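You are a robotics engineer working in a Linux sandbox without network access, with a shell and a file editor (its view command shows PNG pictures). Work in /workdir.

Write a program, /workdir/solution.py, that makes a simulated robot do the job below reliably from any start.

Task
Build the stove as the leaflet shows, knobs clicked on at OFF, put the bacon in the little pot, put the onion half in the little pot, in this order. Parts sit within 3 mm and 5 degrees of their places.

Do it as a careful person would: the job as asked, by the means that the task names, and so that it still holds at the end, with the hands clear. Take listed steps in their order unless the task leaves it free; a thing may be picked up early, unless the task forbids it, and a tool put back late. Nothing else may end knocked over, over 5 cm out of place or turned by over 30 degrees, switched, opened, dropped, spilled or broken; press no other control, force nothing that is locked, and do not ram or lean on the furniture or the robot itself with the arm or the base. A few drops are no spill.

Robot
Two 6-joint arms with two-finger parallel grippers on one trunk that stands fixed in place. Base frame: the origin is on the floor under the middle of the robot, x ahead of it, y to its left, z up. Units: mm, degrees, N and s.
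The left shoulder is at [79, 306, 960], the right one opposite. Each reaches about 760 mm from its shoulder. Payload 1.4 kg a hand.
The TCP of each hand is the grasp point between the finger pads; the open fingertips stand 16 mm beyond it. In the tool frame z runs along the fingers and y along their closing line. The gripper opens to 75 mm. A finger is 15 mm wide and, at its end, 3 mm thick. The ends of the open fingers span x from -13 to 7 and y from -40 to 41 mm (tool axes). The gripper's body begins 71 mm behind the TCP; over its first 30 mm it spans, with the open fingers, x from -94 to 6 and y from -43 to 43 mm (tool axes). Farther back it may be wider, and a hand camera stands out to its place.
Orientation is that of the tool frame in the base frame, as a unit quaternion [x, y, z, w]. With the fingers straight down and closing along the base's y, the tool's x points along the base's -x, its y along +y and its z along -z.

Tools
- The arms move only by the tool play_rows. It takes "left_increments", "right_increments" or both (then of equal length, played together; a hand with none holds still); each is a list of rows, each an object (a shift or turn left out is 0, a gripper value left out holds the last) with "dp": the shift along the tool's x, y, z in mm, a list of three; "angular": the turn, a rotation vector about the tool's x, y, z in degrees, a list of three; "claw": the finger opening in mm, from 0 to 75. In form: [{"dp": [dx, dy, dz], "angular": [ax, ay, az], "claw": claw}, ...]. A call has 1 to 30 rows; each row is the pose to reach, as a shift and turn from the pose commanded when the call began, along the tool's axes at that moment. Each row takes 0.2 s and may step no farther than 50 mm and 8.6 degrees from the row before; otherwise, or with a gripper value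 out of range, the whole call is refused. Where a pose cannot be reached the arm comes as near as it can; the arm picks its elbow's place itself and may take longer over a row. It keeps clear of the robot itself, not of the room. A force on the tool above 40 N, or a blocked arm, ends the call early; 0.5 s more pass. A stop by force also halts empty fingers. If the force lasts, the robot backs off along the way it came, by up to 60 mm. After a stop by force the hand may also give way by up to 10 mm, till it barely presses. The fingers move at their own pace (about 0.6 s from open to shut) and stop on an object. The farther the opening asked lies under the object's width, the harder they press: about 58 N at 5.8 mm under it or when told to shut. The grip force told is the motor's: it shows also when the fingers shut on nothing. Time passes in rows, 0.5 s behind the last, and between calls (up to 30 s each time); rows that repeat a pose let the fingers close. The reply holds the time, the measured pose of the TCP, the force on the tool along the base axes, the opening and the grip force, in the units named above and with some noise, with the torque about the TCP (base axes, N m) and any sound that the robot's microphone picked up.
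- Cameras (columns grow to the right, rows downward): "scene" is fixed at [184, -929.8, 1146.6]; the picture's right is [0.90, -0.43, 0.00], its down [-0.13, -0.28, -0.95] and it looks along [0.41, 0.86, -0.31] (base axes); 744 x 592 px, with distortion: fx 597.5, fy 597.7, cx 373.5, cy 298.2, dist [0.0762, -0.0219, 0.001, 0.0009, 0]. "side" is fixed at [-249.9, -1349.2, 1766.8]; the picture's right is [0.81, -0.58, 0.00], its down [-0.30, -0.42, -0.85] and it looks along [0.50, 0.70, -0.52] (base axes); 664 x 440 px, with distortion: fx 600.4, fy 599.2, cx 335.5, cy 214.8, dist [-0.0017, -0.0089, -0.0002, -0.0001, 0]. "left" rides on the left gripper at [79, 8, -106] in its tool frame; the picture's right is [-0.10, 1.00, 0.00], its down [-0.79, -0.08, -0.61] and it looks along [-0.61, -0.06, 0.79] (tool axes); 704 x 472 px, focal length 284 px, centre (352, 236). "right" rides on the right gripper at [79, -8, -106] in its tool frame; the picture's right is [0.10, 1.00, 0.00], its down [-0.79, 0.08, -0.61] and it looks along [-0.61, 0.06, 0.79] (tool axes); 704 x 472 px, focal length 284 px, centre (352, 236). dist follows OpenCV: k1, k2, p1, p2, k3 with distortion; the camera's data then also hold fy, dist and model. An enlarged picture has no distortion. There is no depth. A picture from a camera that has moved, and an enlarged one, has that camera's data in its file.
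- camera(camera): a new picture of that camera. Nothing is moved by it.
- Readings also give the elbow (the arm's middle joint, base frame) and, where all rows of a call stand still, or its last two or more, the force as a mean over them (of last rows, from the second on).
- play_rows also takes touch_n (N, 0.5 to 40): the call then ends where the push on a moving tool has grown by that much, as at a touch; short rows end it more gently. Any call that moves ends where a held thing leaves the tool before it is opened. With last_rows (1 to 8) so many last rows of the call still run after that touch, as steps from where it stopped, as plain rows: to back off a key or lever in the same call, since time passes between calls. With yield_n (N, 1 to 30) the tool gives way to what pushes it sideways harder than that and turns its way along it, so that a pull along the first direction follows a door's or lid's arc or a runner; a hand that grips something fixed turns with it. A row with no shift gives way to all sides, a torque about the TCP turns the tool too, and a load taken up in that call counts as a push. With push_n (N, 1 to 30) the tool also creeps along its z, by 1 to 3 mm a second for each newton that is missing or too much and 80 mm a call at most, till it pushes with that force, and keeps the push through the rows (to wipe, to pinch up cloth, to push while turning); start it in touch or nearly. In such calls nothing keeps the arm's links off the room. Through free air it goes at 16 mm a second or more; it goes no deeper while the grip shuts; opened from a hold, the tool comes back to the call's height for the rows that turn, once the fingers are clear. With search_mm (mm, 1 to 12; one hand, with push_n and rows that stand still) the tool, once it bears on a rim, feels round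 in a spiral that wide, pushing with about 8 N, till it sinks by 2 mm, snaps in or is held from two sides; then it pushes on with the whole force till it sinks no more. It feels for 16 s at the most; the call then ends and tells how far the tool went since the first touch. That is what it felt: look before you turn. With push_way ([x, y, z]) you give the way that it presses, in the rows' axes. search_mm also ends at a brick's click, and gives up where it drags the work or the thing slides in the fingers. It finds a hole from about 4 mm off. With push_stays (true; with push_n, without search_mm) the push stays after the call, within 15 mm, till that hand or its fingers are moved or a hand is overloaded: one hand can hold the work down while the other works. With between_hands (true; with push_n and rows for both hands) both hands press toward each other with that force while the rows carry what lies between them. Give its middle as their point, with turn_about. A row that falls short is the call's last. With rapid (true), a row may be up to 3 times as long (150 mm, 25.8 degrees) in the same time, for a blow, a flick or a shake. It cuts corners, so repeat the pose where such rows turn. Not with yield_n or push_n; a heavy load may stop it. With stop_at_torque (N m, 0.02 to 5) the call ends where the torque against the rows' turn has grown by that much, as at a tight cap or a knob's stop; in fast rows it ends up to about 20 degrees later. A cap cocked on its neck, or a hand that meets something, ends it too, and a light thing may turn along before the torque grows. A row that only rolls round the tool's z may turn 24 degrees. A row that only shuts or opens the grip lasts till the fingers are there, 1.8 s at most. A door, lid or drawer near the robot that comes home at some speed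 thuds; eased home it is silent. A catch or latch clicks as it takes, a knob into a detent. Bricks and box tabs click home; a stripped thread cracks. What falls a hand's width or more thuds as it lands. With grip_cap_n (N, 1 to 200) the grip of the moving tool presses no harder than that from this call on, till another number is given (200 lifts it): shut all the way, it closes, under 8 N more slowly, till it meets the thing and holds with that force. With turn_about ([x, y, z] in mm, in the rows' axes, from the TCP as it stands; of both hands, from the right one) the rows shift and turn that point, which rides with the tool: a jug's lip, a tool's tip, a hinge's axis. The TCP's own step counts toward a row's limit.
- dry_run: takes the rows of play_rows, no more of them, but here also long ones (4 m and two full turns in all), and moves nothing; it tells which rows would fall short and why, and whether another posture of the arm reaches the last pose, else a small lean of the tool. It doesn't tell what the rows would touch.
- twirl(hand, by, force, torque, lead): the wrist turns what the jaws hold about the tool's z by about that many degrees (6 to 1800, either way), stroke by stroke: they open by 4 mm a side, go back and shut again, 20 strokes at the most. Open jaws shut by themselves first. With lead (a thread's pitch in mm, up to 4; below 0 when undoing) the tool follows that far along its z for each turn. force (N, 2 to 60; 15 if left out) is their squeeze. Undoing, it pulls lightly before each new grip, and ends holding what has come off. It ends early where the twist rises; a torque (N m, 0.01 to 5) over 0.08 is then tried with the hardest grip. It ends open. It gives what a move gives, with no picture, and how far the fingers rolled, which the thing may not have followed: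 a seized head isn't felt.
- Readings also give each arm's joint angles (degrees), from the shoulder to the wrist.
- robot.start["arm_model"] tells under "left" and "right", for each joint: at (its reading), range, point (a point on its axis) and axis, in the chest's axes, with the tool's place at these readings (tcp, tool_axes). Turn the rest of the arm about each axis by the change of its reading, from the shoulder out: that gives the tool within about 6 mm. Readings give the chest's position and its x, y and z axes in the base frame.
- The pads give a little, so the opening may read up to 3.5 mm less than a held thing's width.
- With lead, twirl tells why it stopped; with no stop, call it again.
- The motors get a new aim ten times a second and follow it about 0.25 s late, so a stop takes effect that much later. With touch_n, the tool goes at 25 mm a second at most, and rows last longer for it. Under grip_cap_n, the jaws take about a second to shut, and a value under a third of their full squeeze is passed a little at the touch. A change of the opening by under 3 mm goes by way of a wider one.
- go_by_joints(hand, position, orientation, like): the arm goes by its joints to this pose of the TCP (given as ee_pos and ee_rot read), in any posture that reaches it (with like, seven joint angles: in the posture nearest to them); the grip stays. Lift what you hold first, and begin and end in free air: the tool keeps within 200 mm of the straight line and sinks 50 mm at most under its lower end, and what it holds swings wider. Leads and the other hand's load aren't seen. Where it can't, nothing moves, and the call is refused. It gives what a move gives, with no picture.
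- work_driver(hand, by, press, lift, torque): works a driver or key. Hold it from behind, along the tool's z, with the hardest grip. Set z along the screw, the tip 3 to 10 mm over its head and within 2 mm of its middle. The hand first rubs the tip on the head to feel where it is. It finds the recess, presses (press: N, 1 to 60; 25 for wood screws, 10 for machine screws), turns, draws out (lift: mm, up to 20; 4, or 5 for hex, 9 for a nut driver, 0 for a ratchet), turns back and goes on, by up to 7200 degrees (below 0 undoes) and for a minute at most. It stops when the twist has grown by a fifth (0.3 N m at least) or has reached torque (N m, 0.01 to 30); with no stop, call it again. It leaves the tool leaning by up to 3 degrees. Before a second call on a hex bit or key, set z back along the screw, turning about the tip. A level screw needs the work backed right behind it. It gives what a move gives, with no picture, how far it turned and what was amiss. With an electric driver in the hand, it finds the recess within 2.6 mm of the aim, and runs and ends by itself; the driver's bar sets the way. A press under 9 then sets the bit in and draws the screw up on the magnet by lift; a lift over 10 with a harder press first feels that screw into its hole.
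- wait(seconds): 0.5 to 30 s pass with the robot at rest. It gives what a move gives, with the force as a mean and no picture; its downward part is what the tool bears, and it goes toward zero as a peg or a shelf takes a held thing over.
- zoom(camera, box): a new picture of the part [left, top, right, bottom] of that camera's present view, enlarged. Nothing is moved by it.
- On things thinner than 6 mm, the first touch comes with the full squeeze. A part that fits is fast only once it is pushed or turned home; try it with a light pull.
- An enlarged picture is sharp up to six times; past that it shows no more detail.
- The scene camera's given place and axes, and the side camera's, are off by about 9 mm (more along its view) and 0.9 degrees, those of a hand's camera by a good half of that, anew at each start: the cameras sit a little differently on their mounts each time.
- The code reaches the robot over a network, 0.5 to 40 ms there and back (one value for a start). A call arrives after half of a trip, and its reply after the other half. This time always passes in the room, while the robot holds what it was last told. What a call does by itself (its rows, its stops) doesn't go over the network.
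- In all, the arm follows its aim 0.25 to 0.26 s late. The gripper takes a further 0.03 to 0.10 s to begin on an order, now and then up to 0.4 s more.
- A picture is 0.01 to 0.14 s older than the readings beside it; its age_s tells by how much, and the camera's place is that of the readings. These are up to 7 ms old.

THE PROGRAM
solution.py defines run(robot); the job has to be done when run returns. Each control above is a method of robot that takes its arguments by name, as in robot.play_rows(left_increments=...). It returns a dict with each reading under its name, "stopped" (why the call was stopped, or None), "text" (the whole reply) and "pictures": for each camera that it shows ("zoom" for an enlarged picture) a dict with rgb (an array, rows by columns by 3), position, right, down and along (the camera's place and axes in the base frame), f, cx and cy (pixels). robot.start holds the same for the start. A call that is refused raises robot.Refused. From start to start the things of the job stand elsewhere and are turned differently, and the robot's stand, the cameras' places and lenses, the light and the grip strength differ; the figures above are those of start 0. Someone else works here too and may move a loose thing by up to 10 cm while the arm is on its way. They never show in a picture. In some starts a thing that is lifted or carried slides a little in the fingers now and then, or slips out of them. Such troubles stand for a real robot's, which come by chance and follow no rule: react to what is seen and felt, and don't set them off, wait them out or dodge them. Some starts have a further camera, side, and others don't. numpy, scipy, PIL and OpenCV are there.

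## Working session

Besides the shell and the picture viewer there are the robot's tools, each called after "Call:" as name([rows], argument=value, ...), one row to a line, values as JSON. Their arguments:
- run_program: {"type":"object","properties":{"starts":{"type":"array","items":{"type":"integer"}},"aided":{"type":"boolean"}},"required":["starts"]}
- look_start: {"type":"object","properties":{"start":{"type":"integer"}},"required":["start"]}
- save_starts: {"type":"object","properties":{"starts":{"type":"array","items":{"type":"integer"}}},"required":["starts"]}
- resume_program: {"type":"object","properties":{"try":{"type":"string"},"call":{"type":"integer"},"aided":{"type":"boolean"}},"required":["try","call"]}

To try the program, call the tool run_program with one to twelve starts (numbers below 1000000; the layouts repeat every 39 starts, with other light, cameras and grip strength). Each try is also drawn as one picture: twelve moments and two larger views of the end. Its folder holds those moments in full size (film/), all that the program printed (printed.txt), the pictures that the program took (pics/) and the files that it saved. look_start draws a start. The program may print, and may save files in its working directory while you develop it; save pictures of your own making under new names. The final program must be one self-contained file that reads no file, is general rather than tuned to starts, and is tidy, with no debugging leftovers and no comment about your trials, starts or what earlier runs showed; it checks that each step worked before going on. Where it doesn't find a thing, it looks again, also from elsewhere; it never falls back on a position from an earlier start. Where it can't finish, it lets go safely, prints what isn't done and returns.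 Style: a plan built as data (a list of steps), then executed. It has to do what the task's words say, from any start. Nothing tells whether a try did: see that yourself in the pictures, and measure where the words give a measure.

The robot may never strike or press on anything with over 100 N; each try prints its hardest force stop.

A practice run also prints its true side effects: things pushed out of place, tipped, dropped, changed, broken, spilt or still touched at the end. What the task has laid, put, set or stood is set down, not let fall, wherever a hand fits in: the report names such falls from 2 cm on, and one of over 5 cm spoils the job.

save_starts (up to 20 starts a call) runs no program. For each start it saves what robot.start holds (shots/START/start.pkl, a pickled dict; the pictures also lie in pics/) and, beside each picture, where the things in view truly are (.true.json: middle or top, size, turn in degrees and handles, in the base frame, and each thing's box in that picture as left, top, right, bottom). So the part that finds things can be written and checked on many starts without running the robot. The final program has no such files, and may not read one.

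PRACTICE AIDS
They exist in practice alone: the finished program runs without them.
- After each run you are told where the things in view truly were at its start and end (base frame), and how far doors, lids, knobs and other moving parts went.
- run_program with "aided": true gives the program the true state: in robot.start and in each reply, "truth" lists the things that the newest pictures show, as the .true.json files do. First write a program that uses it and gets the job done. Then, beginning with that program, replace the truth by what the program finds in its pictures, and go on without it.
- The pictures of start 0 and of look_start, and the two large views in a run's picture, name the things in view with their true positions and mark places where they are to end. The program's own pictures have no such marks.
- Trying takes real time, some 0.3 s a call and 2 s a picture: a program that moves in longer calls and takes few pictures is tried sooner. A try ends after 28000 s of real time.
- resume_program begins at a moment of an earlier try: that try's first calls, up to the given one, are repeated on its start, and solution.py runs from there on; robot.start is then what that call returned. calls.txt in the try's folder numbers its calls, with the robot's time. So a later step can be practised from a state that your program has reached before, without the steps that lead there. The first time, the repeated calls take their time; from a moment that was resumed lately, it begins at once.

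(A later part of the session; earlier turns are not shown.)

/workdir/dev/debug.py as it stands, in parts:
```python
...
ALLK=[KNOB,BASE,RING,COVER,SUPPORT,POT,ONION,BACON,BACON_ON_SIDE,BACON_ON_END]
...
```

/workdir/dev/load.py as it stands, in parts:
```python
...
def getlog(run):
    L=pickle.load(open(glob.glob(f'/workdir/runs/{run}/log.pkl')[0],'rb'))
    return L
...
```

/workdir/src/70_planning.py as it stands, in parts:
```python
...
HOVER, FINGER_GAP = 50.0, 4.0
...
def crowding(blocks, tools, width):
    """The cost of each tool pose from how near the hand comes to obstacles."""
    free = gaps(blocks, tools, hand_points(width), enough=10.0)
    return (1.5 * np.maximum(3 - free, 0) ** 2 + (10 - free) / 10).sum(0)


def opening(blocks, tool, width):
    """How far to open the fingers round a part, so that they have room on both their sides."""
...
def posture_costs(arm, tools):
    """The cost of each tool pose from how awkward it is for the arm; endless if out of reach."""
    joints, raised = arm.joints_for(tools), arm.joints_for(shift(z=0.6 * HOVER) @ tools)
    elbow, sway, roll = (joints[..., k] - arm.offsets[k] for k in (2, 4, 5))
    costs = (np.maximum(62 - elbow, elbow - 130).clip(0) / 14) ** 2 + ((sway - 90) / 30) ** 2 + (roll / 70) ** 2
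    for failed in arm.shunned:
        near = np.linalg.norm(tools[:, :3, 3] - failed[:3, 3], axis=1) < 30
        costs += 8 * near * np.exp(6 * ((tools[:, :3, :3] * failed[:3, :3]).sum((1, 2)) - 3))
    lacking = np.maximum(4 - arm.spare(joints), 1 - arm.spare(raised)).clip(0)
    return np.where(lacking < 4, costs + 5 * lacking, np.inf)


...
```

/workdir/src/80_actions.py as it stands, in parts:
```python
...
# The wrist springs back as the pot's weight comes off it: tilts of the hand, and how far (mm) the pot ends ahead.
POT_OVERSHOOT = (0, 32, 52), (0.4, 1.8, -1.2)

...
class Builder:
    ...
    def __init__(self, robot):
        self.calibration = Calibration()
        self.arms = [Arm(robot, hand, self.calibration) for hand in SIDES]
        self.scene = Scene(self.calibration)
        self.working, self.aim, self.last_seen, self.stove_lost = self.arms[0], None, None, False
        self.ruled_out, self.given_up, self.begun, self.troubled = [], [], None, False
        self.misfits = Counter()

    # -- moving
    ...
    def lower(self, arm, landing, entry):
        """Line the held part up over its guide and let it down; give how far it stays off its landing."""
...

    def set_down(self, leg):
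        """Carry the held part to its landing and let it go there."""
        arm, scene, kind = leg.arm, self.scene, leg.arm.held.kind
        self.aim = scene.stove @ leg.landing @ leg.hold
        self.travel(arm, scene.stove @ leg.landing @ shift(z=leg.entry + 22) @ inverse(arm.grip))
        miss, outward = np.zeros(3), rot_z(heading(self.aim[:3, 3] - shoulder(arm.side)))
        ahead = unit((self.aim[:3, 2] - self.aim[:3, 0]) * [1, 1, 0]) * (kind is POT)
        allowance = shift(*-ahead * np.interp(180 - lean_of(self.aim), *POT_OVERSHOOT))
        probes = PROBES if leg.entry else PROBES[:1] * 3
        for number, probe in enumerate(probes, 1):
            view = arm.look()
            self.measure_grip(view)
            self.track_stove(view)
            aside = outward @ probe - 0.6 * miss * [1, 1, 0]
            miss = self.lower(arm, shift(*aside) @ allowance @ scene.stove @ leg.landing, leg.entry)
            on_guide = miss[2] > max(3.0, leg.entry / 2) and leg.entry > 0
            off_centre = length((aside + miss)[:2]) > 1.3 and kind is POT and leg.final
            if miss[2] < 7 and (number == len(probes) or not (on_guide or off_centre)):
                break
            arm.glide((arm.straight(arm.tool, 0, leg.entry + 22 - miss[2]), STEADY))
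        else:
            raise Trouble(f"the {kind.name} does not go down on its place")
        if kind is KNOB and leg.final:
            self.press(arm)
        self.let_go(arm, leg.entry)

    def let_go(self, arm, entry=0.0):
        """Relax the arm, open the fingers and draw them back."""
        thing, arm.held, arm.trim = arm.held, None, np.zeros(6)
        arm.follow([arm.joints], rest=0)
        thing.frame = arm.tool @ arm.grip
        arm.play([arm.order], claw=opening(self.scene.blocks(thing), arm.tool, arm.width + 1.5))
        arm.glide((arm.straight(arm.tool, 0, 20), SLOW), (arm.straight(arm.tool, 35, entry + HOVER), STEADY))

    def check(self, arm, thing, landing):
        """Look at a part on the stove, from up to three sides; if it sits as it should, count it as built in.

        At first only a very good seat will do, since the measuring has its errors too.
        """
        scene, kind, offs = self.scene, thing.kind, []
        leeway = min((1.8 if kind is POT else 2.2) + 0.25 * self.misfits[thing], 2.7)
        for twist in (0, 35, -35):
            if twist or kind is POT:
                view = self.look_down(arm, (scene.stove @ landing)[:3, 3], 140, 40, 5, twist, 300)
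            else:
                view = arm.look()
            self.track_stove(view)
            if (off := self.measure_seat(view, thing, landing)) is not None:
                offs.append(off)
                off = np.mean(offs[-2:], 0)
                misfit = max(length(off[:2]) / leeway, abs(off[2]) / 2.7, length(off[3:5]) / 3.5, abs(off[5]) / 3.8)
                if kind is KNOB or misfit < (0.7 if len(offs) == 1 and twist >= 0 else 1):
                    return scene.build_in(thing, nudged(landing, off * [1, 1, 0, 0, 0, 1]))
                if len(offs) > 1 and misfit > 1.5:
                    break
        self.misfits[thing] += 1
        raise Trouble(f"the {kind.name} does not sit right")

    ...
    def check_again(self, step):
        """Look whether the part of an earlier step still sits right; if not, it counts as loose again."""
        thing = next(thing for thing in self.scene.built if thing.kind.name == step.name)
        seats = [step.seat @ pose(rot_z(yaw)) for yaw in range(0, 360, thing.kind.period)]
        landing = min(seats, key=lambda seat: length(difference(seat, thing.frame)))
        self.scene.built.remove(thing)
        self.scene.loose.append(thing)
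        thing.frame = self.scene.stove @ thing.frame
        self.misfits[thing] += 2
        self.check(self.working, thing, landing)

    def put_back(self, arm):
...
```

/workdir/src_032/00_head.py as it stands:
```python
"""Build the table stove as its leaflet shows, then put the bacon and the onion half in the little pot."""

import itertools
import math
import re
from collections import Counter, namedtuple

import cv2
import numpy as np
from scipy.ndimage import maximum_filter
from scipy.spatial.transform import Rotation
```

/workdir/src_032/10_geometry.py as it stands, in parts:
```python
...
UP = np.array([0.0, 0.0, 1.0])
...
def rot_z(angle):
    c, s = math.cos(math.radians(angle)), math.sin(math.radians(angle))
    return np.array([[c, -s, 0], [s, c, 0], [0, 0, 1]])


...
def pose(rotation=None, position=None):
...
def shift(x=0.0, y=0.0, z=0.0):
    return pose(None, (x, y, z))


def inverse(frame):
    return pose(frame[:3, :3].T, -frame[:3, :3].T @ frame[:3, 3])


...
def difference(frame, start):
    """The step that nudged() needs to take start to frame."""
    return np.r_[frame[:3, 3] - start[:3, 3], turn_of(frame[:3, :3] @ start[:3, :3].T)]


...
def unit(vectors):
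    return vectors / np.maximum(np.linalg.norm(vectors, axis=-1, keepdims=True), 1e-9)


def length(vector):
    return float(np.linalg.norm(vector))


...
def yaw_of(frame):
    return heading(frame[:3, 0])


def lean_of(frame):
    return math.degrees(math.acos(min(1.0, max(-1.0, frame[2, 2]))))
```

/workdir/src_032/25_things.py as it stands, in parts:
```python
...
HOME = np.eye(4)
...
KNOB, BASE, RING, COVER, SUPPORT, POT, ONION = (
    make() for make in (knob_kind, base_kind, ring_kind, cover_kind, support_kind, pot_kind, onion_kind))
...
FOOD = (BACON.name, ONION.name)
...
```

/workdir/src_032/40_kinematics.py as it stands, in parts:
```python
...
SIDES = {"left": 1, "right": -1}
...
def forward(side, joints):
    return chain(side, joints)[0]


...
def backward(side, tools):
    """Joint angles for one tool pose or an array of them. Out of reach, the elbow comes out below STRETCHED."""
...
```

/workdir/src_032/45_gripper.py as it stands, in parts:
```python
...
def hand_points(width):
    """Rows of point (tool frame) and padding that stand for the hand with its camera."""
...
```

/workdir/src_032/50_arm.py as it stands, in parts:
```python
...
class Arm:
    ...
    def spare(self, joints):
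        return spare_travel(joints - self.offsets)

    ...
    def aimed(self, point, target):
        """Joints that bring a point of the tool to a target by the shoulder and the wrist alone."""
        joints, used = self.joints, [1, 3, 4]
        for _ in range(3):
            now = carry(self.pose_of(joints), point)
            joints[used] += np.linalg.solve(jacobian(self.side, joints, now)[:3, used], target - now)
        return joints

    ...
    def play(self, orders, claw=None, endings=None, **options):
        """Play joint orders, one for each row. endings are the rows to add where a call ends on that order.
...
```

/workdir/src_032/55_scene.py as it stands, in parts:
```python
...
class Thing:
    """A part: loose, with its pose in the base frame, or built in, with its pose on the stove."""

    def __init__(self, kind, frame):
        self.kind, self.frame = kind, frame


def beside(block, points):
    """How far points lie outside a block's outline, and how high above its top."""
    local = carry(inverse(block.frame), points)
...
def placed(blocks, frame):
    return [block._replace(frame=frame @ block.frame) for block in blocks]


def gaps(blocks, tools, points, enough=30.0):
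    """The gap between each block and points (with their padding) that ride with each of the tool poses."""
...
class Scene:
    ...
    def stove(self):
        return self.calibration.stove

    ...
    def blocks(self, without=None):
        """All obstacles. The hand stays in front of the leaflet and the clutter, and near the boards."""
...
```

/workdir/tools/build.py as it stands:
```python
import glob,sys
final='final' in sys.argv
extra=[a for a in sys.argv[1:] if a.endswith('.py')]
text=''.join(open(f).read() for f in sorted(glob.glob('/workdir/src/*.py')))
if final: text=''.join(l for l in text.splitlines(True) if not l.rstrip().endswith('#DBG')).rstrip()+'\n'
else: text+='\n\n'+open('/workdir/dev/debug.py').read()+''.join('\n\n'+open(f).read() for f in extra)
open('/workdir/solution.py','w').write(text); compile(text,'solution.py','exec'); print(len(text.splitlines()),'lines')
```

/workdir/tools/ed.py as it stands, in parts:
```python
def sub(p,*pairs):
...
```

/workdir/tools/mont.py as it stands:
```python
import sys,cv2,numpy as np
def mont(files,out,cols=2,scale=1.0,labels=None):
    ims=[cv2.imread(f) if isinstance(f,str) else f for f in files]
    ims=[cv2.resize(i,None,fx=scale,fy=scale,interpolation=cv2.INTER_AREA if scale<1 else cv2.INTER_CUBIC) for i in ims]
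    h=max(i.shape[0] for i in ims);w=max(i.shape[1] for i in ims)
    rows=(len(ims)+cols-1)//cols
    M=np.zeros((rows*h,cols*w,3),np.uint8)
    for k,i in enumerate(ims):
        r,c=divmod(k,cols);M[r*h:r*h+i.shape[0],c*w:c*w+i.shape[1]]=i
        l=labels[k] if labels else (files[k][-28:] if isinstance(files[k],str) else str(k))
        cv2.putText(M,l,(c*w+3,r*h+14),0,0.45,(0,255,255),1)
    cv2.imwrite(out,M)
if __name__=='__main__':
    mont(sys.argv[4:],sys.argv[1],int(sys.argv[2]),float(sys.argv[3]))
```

```bash
cd /workdir; export OMP_NUM_THREADS=1 OPENBLAS_NUM_THREADS=1; cat > dev/t_nudge.py <<'EOF'
exec(open('/workdir/dev/load.py').read())
run=sys.argv[1]; L=getlog(run)
f=[f for f in L['fits'] if f['what']=='in hand' and ALLK[f['kind']].name==sys.argv[2]][-1]; lk=L['looks'][f['i']]; h=lk['h']
pot=[g for g in L['fits'] if g['what']=='check' and ALLK[g['kind']] is POT and g['i']<f['i']][-1]
potf=pot['frame']@shift(z=-2)
side=SIDES[h]; n=-1; corr=None
for name,kw,rep in L['calls']:
    if name in('camera','zoom'):
        n+=1; continue
    if n==f['i']-1: m0=np.delete(rep[h+'_joint angles'],2)
    if n==f['i']:
        m=np.delete(rep[h+'_joint angles'],2)
        # true joints ~ joints at look + change
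        if corr is None: j0=backward(side,lk['tool']); corr=j0-m0
        tool=forward(side,m+corr); g=gaps(placed(POT.blocks,potf),tool[None],hand_points(rep[h+'_width']))[:,0]
        print('%.1f'%rep['clock'],len(kw.get(h+'_increments',[])),tool[:3,3]-potf[:3,3],'w %.1f'%rep[h+'_width'],'gaps',g,'F',rep[h+'_wrist_force'],rep.get('heard'))
print(potf[:3,3],tool[:3,2])
EOF
python dev/t_nudge.py 034_start79 bacon; python dev/t_nudge.py 030_start46 bacon;  python dev/t_nudge.py 033_start46 bacon; grep -n "POT = \|POT_FLOOR\|^POT" -A6 src/25_things.py | head -60
```

```text
598.9 8 [20.89 -0.68 80.43] w 28.6 gaps [16.25 30.   30.   30.  ] F [6.9, 4.4, 0.6] None
599.9 2 [20.73 -0.72 77.59] w 28.6 gaps [14.67 30.   30.   30.  ] F [-0.1, 0.9, -0.2] None
600.8 2 [20.14 -0.4  77.31] w 28.6 gaps [14.32 30.   30.   30.  ] F [-0.3, 0.3, -0.9] None
601.7 2 [20.61 -0.45 78.03] w 28.6 gaps [14.96 30.   30.   30.  ] F [-1.0, -0.3, -0.1] None
602.6 2 [19.05 -2.85 75.14] w 28.6 gaps [11.97 30.   30.   30.  ] F [-4.2, -2.0, -0.9] None
606.1 15 [19.64 -2.48 28.02] w 28.6 gaps [-2.77  8.89  4.73 30.  ] F [-0.9, 0.0, 3.1] None
606.9 1 [19.96 -2.27 28.07] w 28.6 gaps [-2.71  8.95  4.79 30.  ] F [-4.6, -2.1, 1.1] None
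607.8 1 [19.92 -1.61 28.35] w 42.6 gaps [-4.34  8.98  1.19 30.  ] F [-2.4, -0.9, -0.1] None
610.9 13 [ 22.47  -0.17 113.58] w 42.6 gaps [30. 30. 30. 30.] F [-6.6, -3.9, -2.2] None
612.0 1 [ 22.28  -0.29 113.51] w 74.5 gaps [30. 30. 30. 30.] F [-4.9, -2.9, -1.2] None
616.0 17 [-50.03 -45.75 138.12] w 74.5 gaps [30. 30. 30. 30.] F [5.4, 3.3, 1.2] None
[578.19  44.25 838.86] [ 0.51  0.33 -0.79]
493.5 13 [ 8.99  8.11 88.18] w 36.3 gaps [24.12 30.   29.71 30.  ] F [5.7, 4.3, -0.7] None
494.4 2 [ 9.83  7.19 87.57] w 36.3 gaps [23.83 30.   30.   30.  ] F [-0.3, 0.2, 0.4] None
495.3 2 [10.26  7.12 87.87] w 36.3 gaps [23.39 30.   30.   30.  ] F [-1.0, -1.5, -0.8] None
496.2 2 [10.77  6.42 87.83] w 36.3 gaps [22.81 30.   30.   30.  ] F [-0.6, -0.2, -1.0] None
497.2 2 [10.56  8.27 88.77] w 36.3 gaps [23.1  30.   29.49 30.  ] F [-0.4, -0.2, -0.1] None
501.1 17 [10.75  8.04 30.94] w 36.3 gaps [ 0.52 12.78 24.94  6.05] F [0.4, 0.6, 1.3] None
501.8 1 [10.26  9.02 31.98] w 36.3 gaps [ 0.33 13.84 23.97  6.98] F [0.6, 1.1, 0.5] None
502.8 1 [12.04  8.55 33.19] w 50.1 gaps [-1.17 14.98 19.17  7.07] F [0.2, 0.5, -0.7] None
505.9 13 [ 13.59   7.33 135.04] w 50.2 gaps [30. 30. 30. 30.] F [-0.2, -0.8, -2.3] None
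506.8 1 [ 13.35   7.16 134.73] w 74.8 gaps [30. 30. 30. 30.] F [0.3, -0.1, -2.8] None
509.8 12 [-46.13 -28.11 148.28] w 74.8 gaps [30. 30. 30. 30.] F [5.8, 3.5, 1.6] None
[560.26  43.17 842.89] [ 0.5   0.34 -0.8 ]
625.6 6 [14.82 12.9  86.46] w 36.0 gaps [19.82 30.   30.   25.97] F [8.0, 5.4, 0.6] None
626.5 2 [15.64 12.32 85.57] w 36.0 gaps [20.21 30.   30.   26.6 ] F [2.5, 1.3, 0.3] None
630.2 16 [13.49 11.22 26.91] w 36.0 gaps [ 6.85  6.96 13.84 18.25] F [-1.5, -1.3, 1.7] None
631.0 1 [12.74 12.03 28.16] w 36.0 gaps [ 5.88  8.21 14.63 17.46] F [-4.5, -2.8, -0.3] None
632.3 1 [12.78 12.06 28.6 ] w 45.3 gaps [ 5.15  8.64 12.65 15.15] F [-0.2, -0.2, -0.6] None
636.5 18 [ 13.95  12.85 131.29] w 45.3 gaps [30. 30. 30. 30.] F [2.2, 1.4, 0.3] None
637.4 1 [ 13.95  12.85 131.29] w 75.1 gaps [30. 30. 30. 30.] F [4.9, 2.8, -0.1] None
641.2 16 [-51.85 -30.43 148.29] w 75.1 gaps [30. 30. 30. 30.] F [6.8, 3.3, 2.3] None
[559.33  42.83 844.94] [ 0.48  0.33 -0.81]
23:POT_FLOOR, POT_FLOOR_RADIUS = 4.0, 55.8
24-FIRM, GENTLE = 200, 14
25-
26-
27-def holds(*ways, tilts=TILTS):
28-    poses, costs, widths = [], [], []
29-    for way, tilt in itertools.product(ways, tilts):
--
115:    blocks = [Block(HOME, 58, radius=59, wall=4.5), Block(HOME, POT_FLOOR, radius=59)]
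116-    for angle in (0, 180):
117-        shape.box((58.6, 77.8), (-17.5, 17.5), (42.6, 50.5), frame=pose(rot_z(angle)), radius=2, crease=0)
118-        blocks.append(Block(pose(rot_z(angle)) @ shift(69), 50.5, (9, 17.4)))
119-    off_handles = [azimuth for azimuth in AZIMUTHS if abs(wrap(azimuth, 180)) <= 50]
120-    return Kind("little pot", shape, blocks, 61, 56, 180, 5.5, FIRM,
121-                holds(*[Way(off_handles, 3.5, (39,), -3.6, aside, 0.17) for aside in (-59.3, 59.3)], tilts=TILTS[4:]),
```

```bash
cd /workdir; export OMP_NUM_THREADS=1 OPENBLAS_NUM_THREADS=1; cat > dev/t_nudge2.py <<'EOF'
exec(open('/workdir/dev/load.py').read())
for d in sorted(sum((glob.glob(f'/workdir/runs/{p}') for p in sys.argv[1:]),[])):
  run=d.split('/')[-1]
  try: L=getlog(run)
  except Exception as e: continue
  out=[]
  for name0 in ('bacon','onion half'):
    F=[f for f in L['fits'] if f['what']=='in hand' and ALLK[f['kind']].name==name0]
    if not F: continue
    f=F[-1]; lk=L['looks'][f['i']]; h=lk['h']
    pot=[g for g in L['fits'] if g['what']=='check' and ALLK[g['kind']] is POT and g['i']<f['i']][-1]
    potf=pot['frame']@shift(z=-2); potf[2,3]=pot['expected'][2,3]; potf=pose(rot_z(yaw_of(potf)),potf[:3,3])
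    side=SIDES[h]; n=-1; corr=None; G=[]
    for name,kw,rep in L['calls']:
        if name in('camera','zoom'):
            n+=1; continue
        if n==f['i']-1: m0=np.delete(rep[h+'_joint angles'],2)
        if n==f['i']:
            m=np.delete(rep[h+'_joint angles'],2)
            if corr is None: j0=backward(side,lk['tool']); corr=j0-m0
            tool=forward(side,m+corr); g=gaps(placed(POT.blocks,potf),tool[None],hand_points(rep[h+'_width']))[:,0]
            G.append((rep[h+'_width'],g[[0,2,3]].min(),tool[2,3]-potf[2,3]))
    G=np.array(G); k=np.argmax(G[:,0]>G[0,0]+3)
    sl=difference(inverse(lk['tool'])@f['frame'],inverse(lk['tool'])@f['expected'])
    out.append('%s gap %5.1f open(+%2.0f) %5.1f slide %4.1f %4.1f'%(name0[:3],G[k-1,1],G[k,0]-G[0,0],G[k,1],length(sl[:3]),length(sl[3:])))
  print(run.ljust(13),' | '.join(out))
EOF
python dev/t_nudge2.py '03[0-4]_*'
```

```text
030_start18   bac gap   7.3 open(+12)   4.9 slide  5.1  1.1 | oni gap   3.6 open(+11)   1.0 slide  1.4  1.7
030_start19   bac gap   7.9 open(+17)   2.6 slide  0.8  1.0 | oni gap   0.3 open(+ 9)   0.1 slide  0.7  0.8
030_start39   
030_start41   bac gap   2.6 open(+10)   1.6 slide  1.1  0.5 | oni gap   2.1 open(+10)  -0.7 slide  0.7  1.5
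030_start42   bac gap   4.0 open(+ 9)   1.4 slide  1.4  2.8 | oni gap   0.0 open(+10)  -0.1 slide  0.2  0.9
030_start44   bac gap   3.1 open(+14)   2.5 slide  8.4  4.3 | oni gap  -0.5 open(+18)  -2.9 slide  1.0  1.1
030_start46   bac gap   0.4 open(+14)  -3.4 slide  2.6 11.5 | oni gap   4.6 open(+ 9)   1.9 slide  1.0  4.2
030_start48   bac gap   6.9 open(+11)   2.8 slide  1.0  0.7 | oni gap   4.3 open(+ 9)   0.1 slide  0.5  1.4
030_start51   bac gap   3.5 open(+10)   0.8 slide  1.2  1.0 | oni gap   5.4 open(+ 9)   2.2 slide  0.3  1.6
030_start55   bac gap   5.0 open(+11)   2.7 slide  1.0  0.9 | oni gap   3.5 open(+12)   0.9 slide  3.8  1.3
031_start20   bac gap   4.0 open(+13)   2.8 slide  2.1  3.0 | oni gap   5.7 open(+10)   1.9 slide  0.5  0.7
031_start21   bac gap   9.3 open(+17)   4.1 slide  2.2  1.0 | oni gap   1.1 open(+10)  -1.0 slide  1.2  1.3
031_start22   bac gap   8.1 open(+13)   5.0 slide  1.3  1.6 | oni gap  -2.6 open(+17)  -3.0 slide  0.1  0.8
031_start23   bac gap   4.0 open(+10)   1.2 slide  2.3  1.2 | oni gap  -1.0 open(+20)  -3.7 slide  0.5  0.8
031_start24   bac gap   7.2 open(+13)   3.0 slide  1.6  1.8 | oni gap  -1.9 open(+11)  -2.9 slide  0.5  1.0
031_start25   bac gap   9.4 open(+18)   5.5 slide  2.0  3.1 | oni gap   3.6 open(+ 9)   3.6 slide  0.8  0.6
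031_start26   bac gap   1.2 open(+ 9)   1.2 slide  0.7  5.3 | oni gap   1.7 open(+10)   1.2 slide  0.9  0.8
031_start27   bac gap   8.0 open(+12)   6.4 slide  5.8  2.4 | oni gap   1.9 open(+ 9)  -1.4 slide  0.6  0.6
031_start28   bac gap   6.4 open(+12)   3.3 slide  1.9  0.8 | oni gap   2.8 open(+10)  -0.5 slide  0.8  1.6
032_start40   bac gap   1.1 open(+10)   0.3 slide  0.4  1.0 | oni gap   0.7 open(+10)  -1.7 slide  2.0  1.0
032_start43   bac gap   8.7 open(+13)   6.8 slide  0.6  1.7 | oni gap   1.8 open(+10)  -0.1 slide  0.6  0.3
032_start45   bac gap   7.5 open(+ 9)   6.8 slide  2.6  2.0 | oni gap   2.7 open(+10)   0.5 slide  0.4  0.6
032_start53   bac gap   5.2 open(+11)   3.4 slide  0.6  0.8 | oni gap   0.2 open(+13)  -2.0 slide  0.4  0.6
032_start60   bac gap   4.4 open(+10)   1.2 slide  2.2  7.8 | oni gap  -0.4 open(+ 9)  -2.3 slide  0.5  0.4
032_start61   bac gap   6.9 open(+13)   4.6 slide  1.6  0.4 | oni gap   4.7 open(+14)   3.3 slide  0.6  0.1
032_start64   bac gap   5.6 open(+11)   2.7 slide  2.0  2.7 | oni gap   2.2 open(+10)   0.6 slide  0.4  0.8
032_start66   bac gap   4.3 open(+12)   1.9 slide  2.8 13.8 | oni gap   1.1 open(+11)  -1.0 slide  0.4  0.8
032_start78   bac gap   2.9 open(+ 9)   1.8 slide  2.0  2.9 | oni gap   3.5 open(+ 9)   2.7 slide  2.8  1.0
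033_start41   bac gap   5.7 open(+12)   3.7 slide  1.6  0.6 | oni gap   5.3 open(+10)   2.7 slide  0.6  0.4
033_start46   bac gap   5.9 open(+ 9)   3.8 slide  0.5  0.5 | oni gap   3.9 open(+ 9)   1.4 slide  0.7  2.2
033_start48   bac gap   9.5 open(+11)   6.0 slide  1.7  0.1 | oni gap   4.9 open(+10)   2.0 slide  1.2  1.0
033_start51   bac gap   8.7 open(+11)   7.2 slide  0.5  1.9 | oni gap   5.3 open(+ 9)   4.0 slide  0.3  1.0
033_start56   bac gap   6.8 open(+14)   5.4 slide  1.1  1.5 | oni gap   2.6 open(+12)   1.1 slide  0.8  0.1
033_start59   bac gap   6.2 open(+17)   4.3 slide 17.0 15.9 | oni gap   6.2 open(+10)   3.9 slide  1.2  0.7
033_start62   bac gap   9.6 open(+13)   5.6 slide  3.9  0.9 | oni gap   7.2 open(+10)   5.0 slide  0.2  1.0
033_start63   bac gap   7.8 open(+ 9)   4.5 slide  3.0  3.7 | oni gap   0.8 open(+12)  -0.9 slide  0.5  0.4
033_start65   bac gap   6.6 open(+10)   2.8 slide  2.4  0.5 | oni gap   1.0 open(+10)   0.1 slide  0.3  0.2
033_start67   bac gap   7.0 open(+ 9)   3.6 slide  1.0  0.6 | oni gap  -1.9 open(+10)  -3.5 slide  0.3  0.6
034_start100  bac gap   7.1 open(+13)   5.6 slide  0.7  1.1 | oni gap   3.7 open(+12)   1.0 slide  0.5  0.4
034_start117  
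034_start79   bac gap  -3.7 open(+14)  -4.5 slide  3.4  4.3 | oni gap  -3.4 open(+ 9)  -2.9 slide  0.5  1.1
034_start81   bac gap   3.0 open(+ 9)   1.4 slide  2.4  0.8 | oni gap   3.1 open(+10)  -0.3 slide  0.6  0.1
034_start86   bac gap   4.1 open(+10)   4.0 slide  7.2 12.5 | oni gap   1.2 open(+10)  -2.4 slide  1.5  1.0
034_start89   bac gap   5.7 open(+13)   2.3 slide  1.0  1.2 | oni gap   5.1 open(+ 9)   1.2 slide  0.9  0.4
034_start91   bac gap  10.2 open(+17)   6.4 slide  1.1  0.6 | oni gap   3.9 open(+11)   3.9 slide  0.7  0.6
034_start93   bac gap  11.3 open(+17)   7.4 slide  7.3  1.1 | oni gap   6.4 open(+13)   3.4 slide  2.4  0.9
034_start94   bac gap   8.1 open(+12)   5.7 slide  1.2  0.6 | oni gap   0.6 open(+12)  -0.9 slide  0.4  0.6
034_start96   bac gap   8.9 open(+10)   6.3 slide  1.0  1.5 | oni gap   4.0 open(+10)   2.5 slide  0.7  1.2
```

```bash
cd /workdir; export OMP_NUM_THREADS=1 OPENBLAS_NUM_THREADS=1; rm -rf src_034; cp -r src src_034; python dev/t_plan.py 0 1 4 6 14 2 3 c14 > /tmp/plan_before.txt &
cd /workdir; sed -n 1,60p src/25_things.py; wait; cat /tmp/plan_before.txt
```

```text
# ---------------------------------------------------------------- the things of the job

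# What the hand has to keep clear of: a rounded rectangle (or only its wall), solid from its top downward.
Block = namedtuple("Block", "frame top half radius wall", defaults=((0.0, 0.0), 0.0, 0.0))

# A way to hold a part: at which azimuths, how wide it is there, how high the fingertips stand on it, where the
# pads lie along and across the tool's azimuth, and how much farther along it for each degree of tilt.
Way = namedtuple("Way", "azimuths width tips outward aside per_tilt", defaults=(0.0, 0.0, 0.0))

# All tool poses round a part and their costs, by azimuth and variant, with each variant's width.
Holds = namedtuple("Holds", "poses costs widths")

# A kind of part. Its frame lies in the middle of its underside, and it looks the same after a turn by
# period (0 if round). Its weight and the squeeze that it bears are in N.
Kind = namedtuple("Kind", "name shape blocks radius height period weight squeeze holds colours")

HOME = np.eye(4)
AZIMUTHS, ALL_ROUND = range(0, 360, 5), range(0, 360, 10)
TILTS = (-45, -36, -27, -19, -10, 0, 8, 16, 22, 28, 33, 37, 41, 44, 47, 50, 53)
STOVE_HEIGHT, STOVE_HALF = 52.0, (165.0, 105.0)
BURNERS, STEMS = ((-82.0, 28.0), (82.0, 28.0)), ((-45.0, -76.0), (45.0, -76.0))
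BOARD_HALF, BOARD_HEIGHT, BOARD_WALL = (160.0, 130.0), 9.0, (10.0, 39.0)
POT_FLOOR, POT_FLOOR_RADIUS = 4.0, 55.8
FIRM, GENTLE = 200, 14


def holds(*ways, tilts=TILTS):
    poses, costs, widths = [], [], []
    for way, tilt in itertools.product(ways, tilts):
        for rank, tip in enumerate(way.tips):
            axes = pointing(0, tilt)
            height = tip + 5.5 * math.cos(math.radians(tilt)) + 6.0 * abs(math.sin(math.radians(tilt)))
            tool = pose(axes, [way.outward + way.per_tilt * tilt, way.aside, height] - 10.5 * axes[:, 2])
            poses.append([pose(rot_z(azimuth)) @ tool for azimuth in AZIMUTHS])
            costs.append(np.where(np.isin(AZIMUTHS, way.azimuths), 2.0 * rank + ((tilt - 10) / 22) ** 2, np.inf))
            widths.append(way.width)
    return Holds(np.swapaxes(poses, 0, 1), np.transpose(costs), np.array(widths))


def circle(radius, height, count=12):
    angles = (np.arange(count) + 0.5) * 2 * math.pi / count
    return np.c_[radius * np.cos(angles), radius * np.sin(angles), np.full(count, height)]


def rectangle(x, y, height):
    """Points along the sides of a rectangle of these half lengths."""
    marks = np.linspace(-0.85, 0.85, 5)
    return np.array([(a * x, b * y, height) for k in marks for end in (-1, 1) for a, b in ((k, end), (end, k))])


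def stove_shape():
    shape = Shape(5).box((-165, 165), (-104.8, 104.8), (-45, 0), radius=4, crease=0, foot=False)
    for x, y in BURNERS:
        shape.lathe([(0, 0, -1), (54.9, 0, 0.5), (54.9, 3.6, 0.3), (53.1, 4.9, 0), (0, 4.9, -1)], (x, y, 0), 3)
        shape.lathe([(0, 4.9, -1), (9.9, 4.9, 0), (9.9, 17, 0.5), (7.2, 19.2, 1), (0, 19.2, -1)], (x, y, 0), 1.5)
    for x, y in STEMS:
        shape.lathe([(0, 0, -1), (7.9, 0, 1), (7.9, 3, 1), (2.9, 3, -1), (2.9, 14.9, 0), (2, 16, 0), (0, 16, -1)],
                    (x, y, 0), 1.5)
    return shape

0 9s kno:R16 t-8 e70/76 g4/4>L5 t-22 e84/64 g4/7 | pot:R22 t-41 e54/60 g30/22>R8 t-53 e120/54 g30/30 | bac:R21 t-44 e132/56 g14/4 l18 d16 @31,-7 | hal:R48 t-50 e122/54 g2/2 d32 @-18,-5
1 9s bac:R11 t-44 e140/52 g8/8 d4 @20,20 | hal:R24 t-16 e108/101 g3/2>L13 t-44 e81/59 g3/3 d9 @8,-29
4 12s pot:R14 t-22 e56/74 g30/30>L5 t-33 e86/62 g30/30 | bac:L6 t-41 e92/64 g8/9 d4 @27,-7 | hal:R34 t-8 e72/67 g2/2>L23 t-16 e73/65 g2/3 l18 d25 @-9,13
6 8s bac:L9 t-44 e50/51 g5/6 d4 @27,-7 | hal:L35 t-37 e58/57 g4/3 d25 @-18,5
14 14s bac:L6 t-41 e65/68 g8/6 d4 @27,-7 | hal:R34 t-8 e98/98 g2/2>L22 t-28 e88/60 g2/1 d18 @-18,5
2 12s kno:L15 t36 e103/58 g6/7 | bac:L12 t-47 e43/145 g7/6 d4 @27,-7 | hal:R18 t-8 e127/112 g2/2>L6 t-0 e79/103 g2/6 d9 @-18,5
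3 6s bac:L7 t-37 e111/87 g9/4 d4 @27,-7 | hal:L12 t-22 e47/77 g4/3 d14 @-18,5
```

```bash
cd /workdir/tools && python - <<'EOF'
from ed import sub
sub('70_planning.py',
('''    lacking = np.maximum(4 - arm.spare(joints), 1 - arm.spare(raised)).clip(0)
    return np.where(lacking < 4, costs + 5 * lacking, np.inf)''',
'''    lacking = np.maximum(4 - arm.spare(joints), 1 - arm.spare(raised)).clip(0)
    return np.where((arm.spare(joints) > 0) & (lacking < 9), costs + 5 * lacking, np.inf)'''))
sub('55_scene.py',
('''    """A part: loose, with its pose in the base frame, or built in, with its pose on the stove."""

    def __init__(self, kind, frame):
        self.kind, self.frame = kind, frame
''','''    """A part: loose, with its pose in the base frame, or built in, with its pose on the stove.

    For each time that it did not sit right, misses holds the pose of the hand that let it go and how far it was off.
    """

    def __init__(self, kind, frame):
        self.kind, self.frame, self.let_go_by, self.misses = kind, frame, None, []
'''))
sub('80_actions.py',
('POT_OVERSHOOT = (0, 32, 52), (0.4, 1.8, -1.2)','POT_OVERSHOOT = (0, 32, 52), (0.3, 1.8, -0.6)'),
('''        self.misfits = Counter()
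''',''),
('''    def set_down(self, leg):
''','''    def allowance(self, arm, landing):
        """How far off its landing the held part has to be aimed.

        Food is let go a little higher if the hand would touch the pot. The pot is aimed against its overshoot,
        and against what it was off after the same hold before.
        """
        thing, tool = arm.held, landing @ inverse(arm.grip)
        if thing.kind.name in FOOD:
            heights = np.arange(5)
            tools = np.array([shift(z=height - 2) @ tool for height in heights])
            costs = crowding(self.scene.blocks(thing), tools, arm.width + 2 * FINGER_GAP) + 1.5 * heights
            return heights[np.argmin(costs)] * UP
        if thing.kind is POT:
            before = [off for hand, off in thing.misses if length(difference(hand, tool)[3:]) < 14 and length(off) < 6]
            ahead = unit((tool[:3, 2] - tool[:3, 0]) * [1, 1, 0])
            return -ahead * np.interp(180 - lean_of(tool), *POT_OVERSHOOT) - 0.6 * sum(before)
        return np.zeros(3)

    def set_down(self, leg):
'''),
('''        ahead = unit((self.aim[:3, 2] - self.aim[:3, 0]) * [1, 1, 0]) * (kind is POT)
        allowance = shift(*-ahead * np.interp(180 - lean_of(self.aim), *POT_OVERSHOOT))
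''',''),
('''            aside = outward @ probe - 0.6 * miss * [1, 1, 0]
            miss = self.lower(arm, shift(*aside) @ allowance @ scene.stove @ leg.landing, leg.entry)
''','''            landing, aside = scene.stove @ leg.landing, outward @ probe - 0.6 * miss * [1, 1, 0]
            miss = self.lower(arm, shift(*aside + leg.final * self.allowance(arm, landing)) @ landing, leg.entry)
'''),
('''        thing.frame = arm.tool @ arm.grip
        arm.play([arm.order], claw=opening(''','''        thing.frame, thing.let_go_by = arm.tool @ arm.grip, arm.tool
        arm.play([arm.order], claw=opening('''),
('''    def check(self, arm, thing, landing):
''','''    def check(self, arm, thing, landing, least_leeway=1.8):
'''),
('''        leeway = min((1.8 if kind is POT else 2.2) + 0.25 * self.misfits[thing], 2.7)
''','''        leeway = np.clip((1.8 if kind is POT else 2.2) + 0.2 * len(thing.misses), least_leeway, 2.7)
'''),
('''        self.misfits[thing] += 1
''','''        thing.misses.append((thing.let_go_by, (thing.frame - scene.stove @ landing)[:3, 3] * [1, 1, 0]))
'''),
('''        self.misfits[thing] += 2
        self.check(self.working, thing, landing)
''','''        thing.let_go_by = HOME
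        self.check(self.working, thing, landing, 2.3)
'''))
EOF
cd /workdir; grep -n "Counter" src/*.py; sed -n '/def check(/,/def check_food/p' src/80_actions.py
```

```text
src/00_head.py:6:from collections import Counter, namedtuple
    def check(self, arm, thing, landing, least_leeway=1.8):
        """Look at a part on the stove, from up to three sides; if it sits as it should, count it as built in.

        At first only a very good seat will do, since the measuring has its errors too.
        """
        scene, kind, offs = self.scene, thing.kind, []
        leeway = np.clip((1.8 if kind is POT else 2.2) + 0.2 * len(thing.misses), least_leeway, 2.7)
        for twist in (0, 35, -35):
            if twist or kind is POT:
                view = self.look_down(arm, (scene.stove @ landing)[:3, 3], 140, 40, 5, twist, 300)
            else:
                view = arm.look()
            self.track_stove(view)
            if (off := self.measure_seat(view, thing, landing)) is not None:
                offs.append(off)
                off = np.mean(offs[-2:], 0)
                misfit = max(length(off[:2]) / leeway, abs(off[2]) / 2.7, length(off[3:5]) / 3.5, abs(off[5]) / 3.8)
                if kind is KNOB or misfit < (0.7 if len(offs) == 1 and twist >= 0 else 1):
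                    return scene.build_in(thing, nudged(landing, off * [1, 1, 0, 0, 0, 1]))
                if len(offs) > 1 and misfit > 1.5:
                    break
        thing.misses.append((thing.let_go_by, (thing.frame - scene.stove @ landing)[:3, 3] * [1, 1, 0]))
        raise Trouble(f"the {kind.name} does not sit right")

    def check_food(self, arm, thing, landing):
```

```bash
cd /workdir/tools && python - <<'EOF'
from ed import sub
sub('55_scene.py',('= kind, frame, None, []','= kind, frame, HOME, []'))
sub('00_head.py',('from collections import Counter, namedtuple','from collections import namedtuple'))
sub('80_actions.py',
('''        self.scene.loose.append(thing)
        thing.frame = self.scene.stove @ thing.frame
        thing.let_go_by = HOME
        self.check(self.working, thing, landing, 2.3)
''','''        self.scene.loose.append(Thing(thing.kind, self.scene.stove @ thing.frame))
        self.check(self.working, self.scene.loose[-1], landing, 2.3)
'''))
EOF
cd /workdir; sed -i '1s/.*/import glob,sys,pickle,time\nfrom collections import Counter/' dev/load.py; head -3 dev/load.py; export OMP_NUM_THREADS=1 OPENBLAS_NUM_THREADS=1; python dev/t_plan.py 0 1 4 6 14 2 3 c14 > /tmp/plan_after.txt;  diff <(cut -d' ' -f1,3- /tmp/plan_before.txt) <(cut -d' ' -f1,3- /tmp/plan_after.txt)
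```

```text
import glob,sys,pickle,time
from collections import Counter
sys.path[:0]=['/workdir/tools','/workdir/dev']
```

```bash
cd /workdir; python tools/build.py && python -c "
import ast;ast.parse(open('solution.py').read())"
```

```text
2217 lines
```

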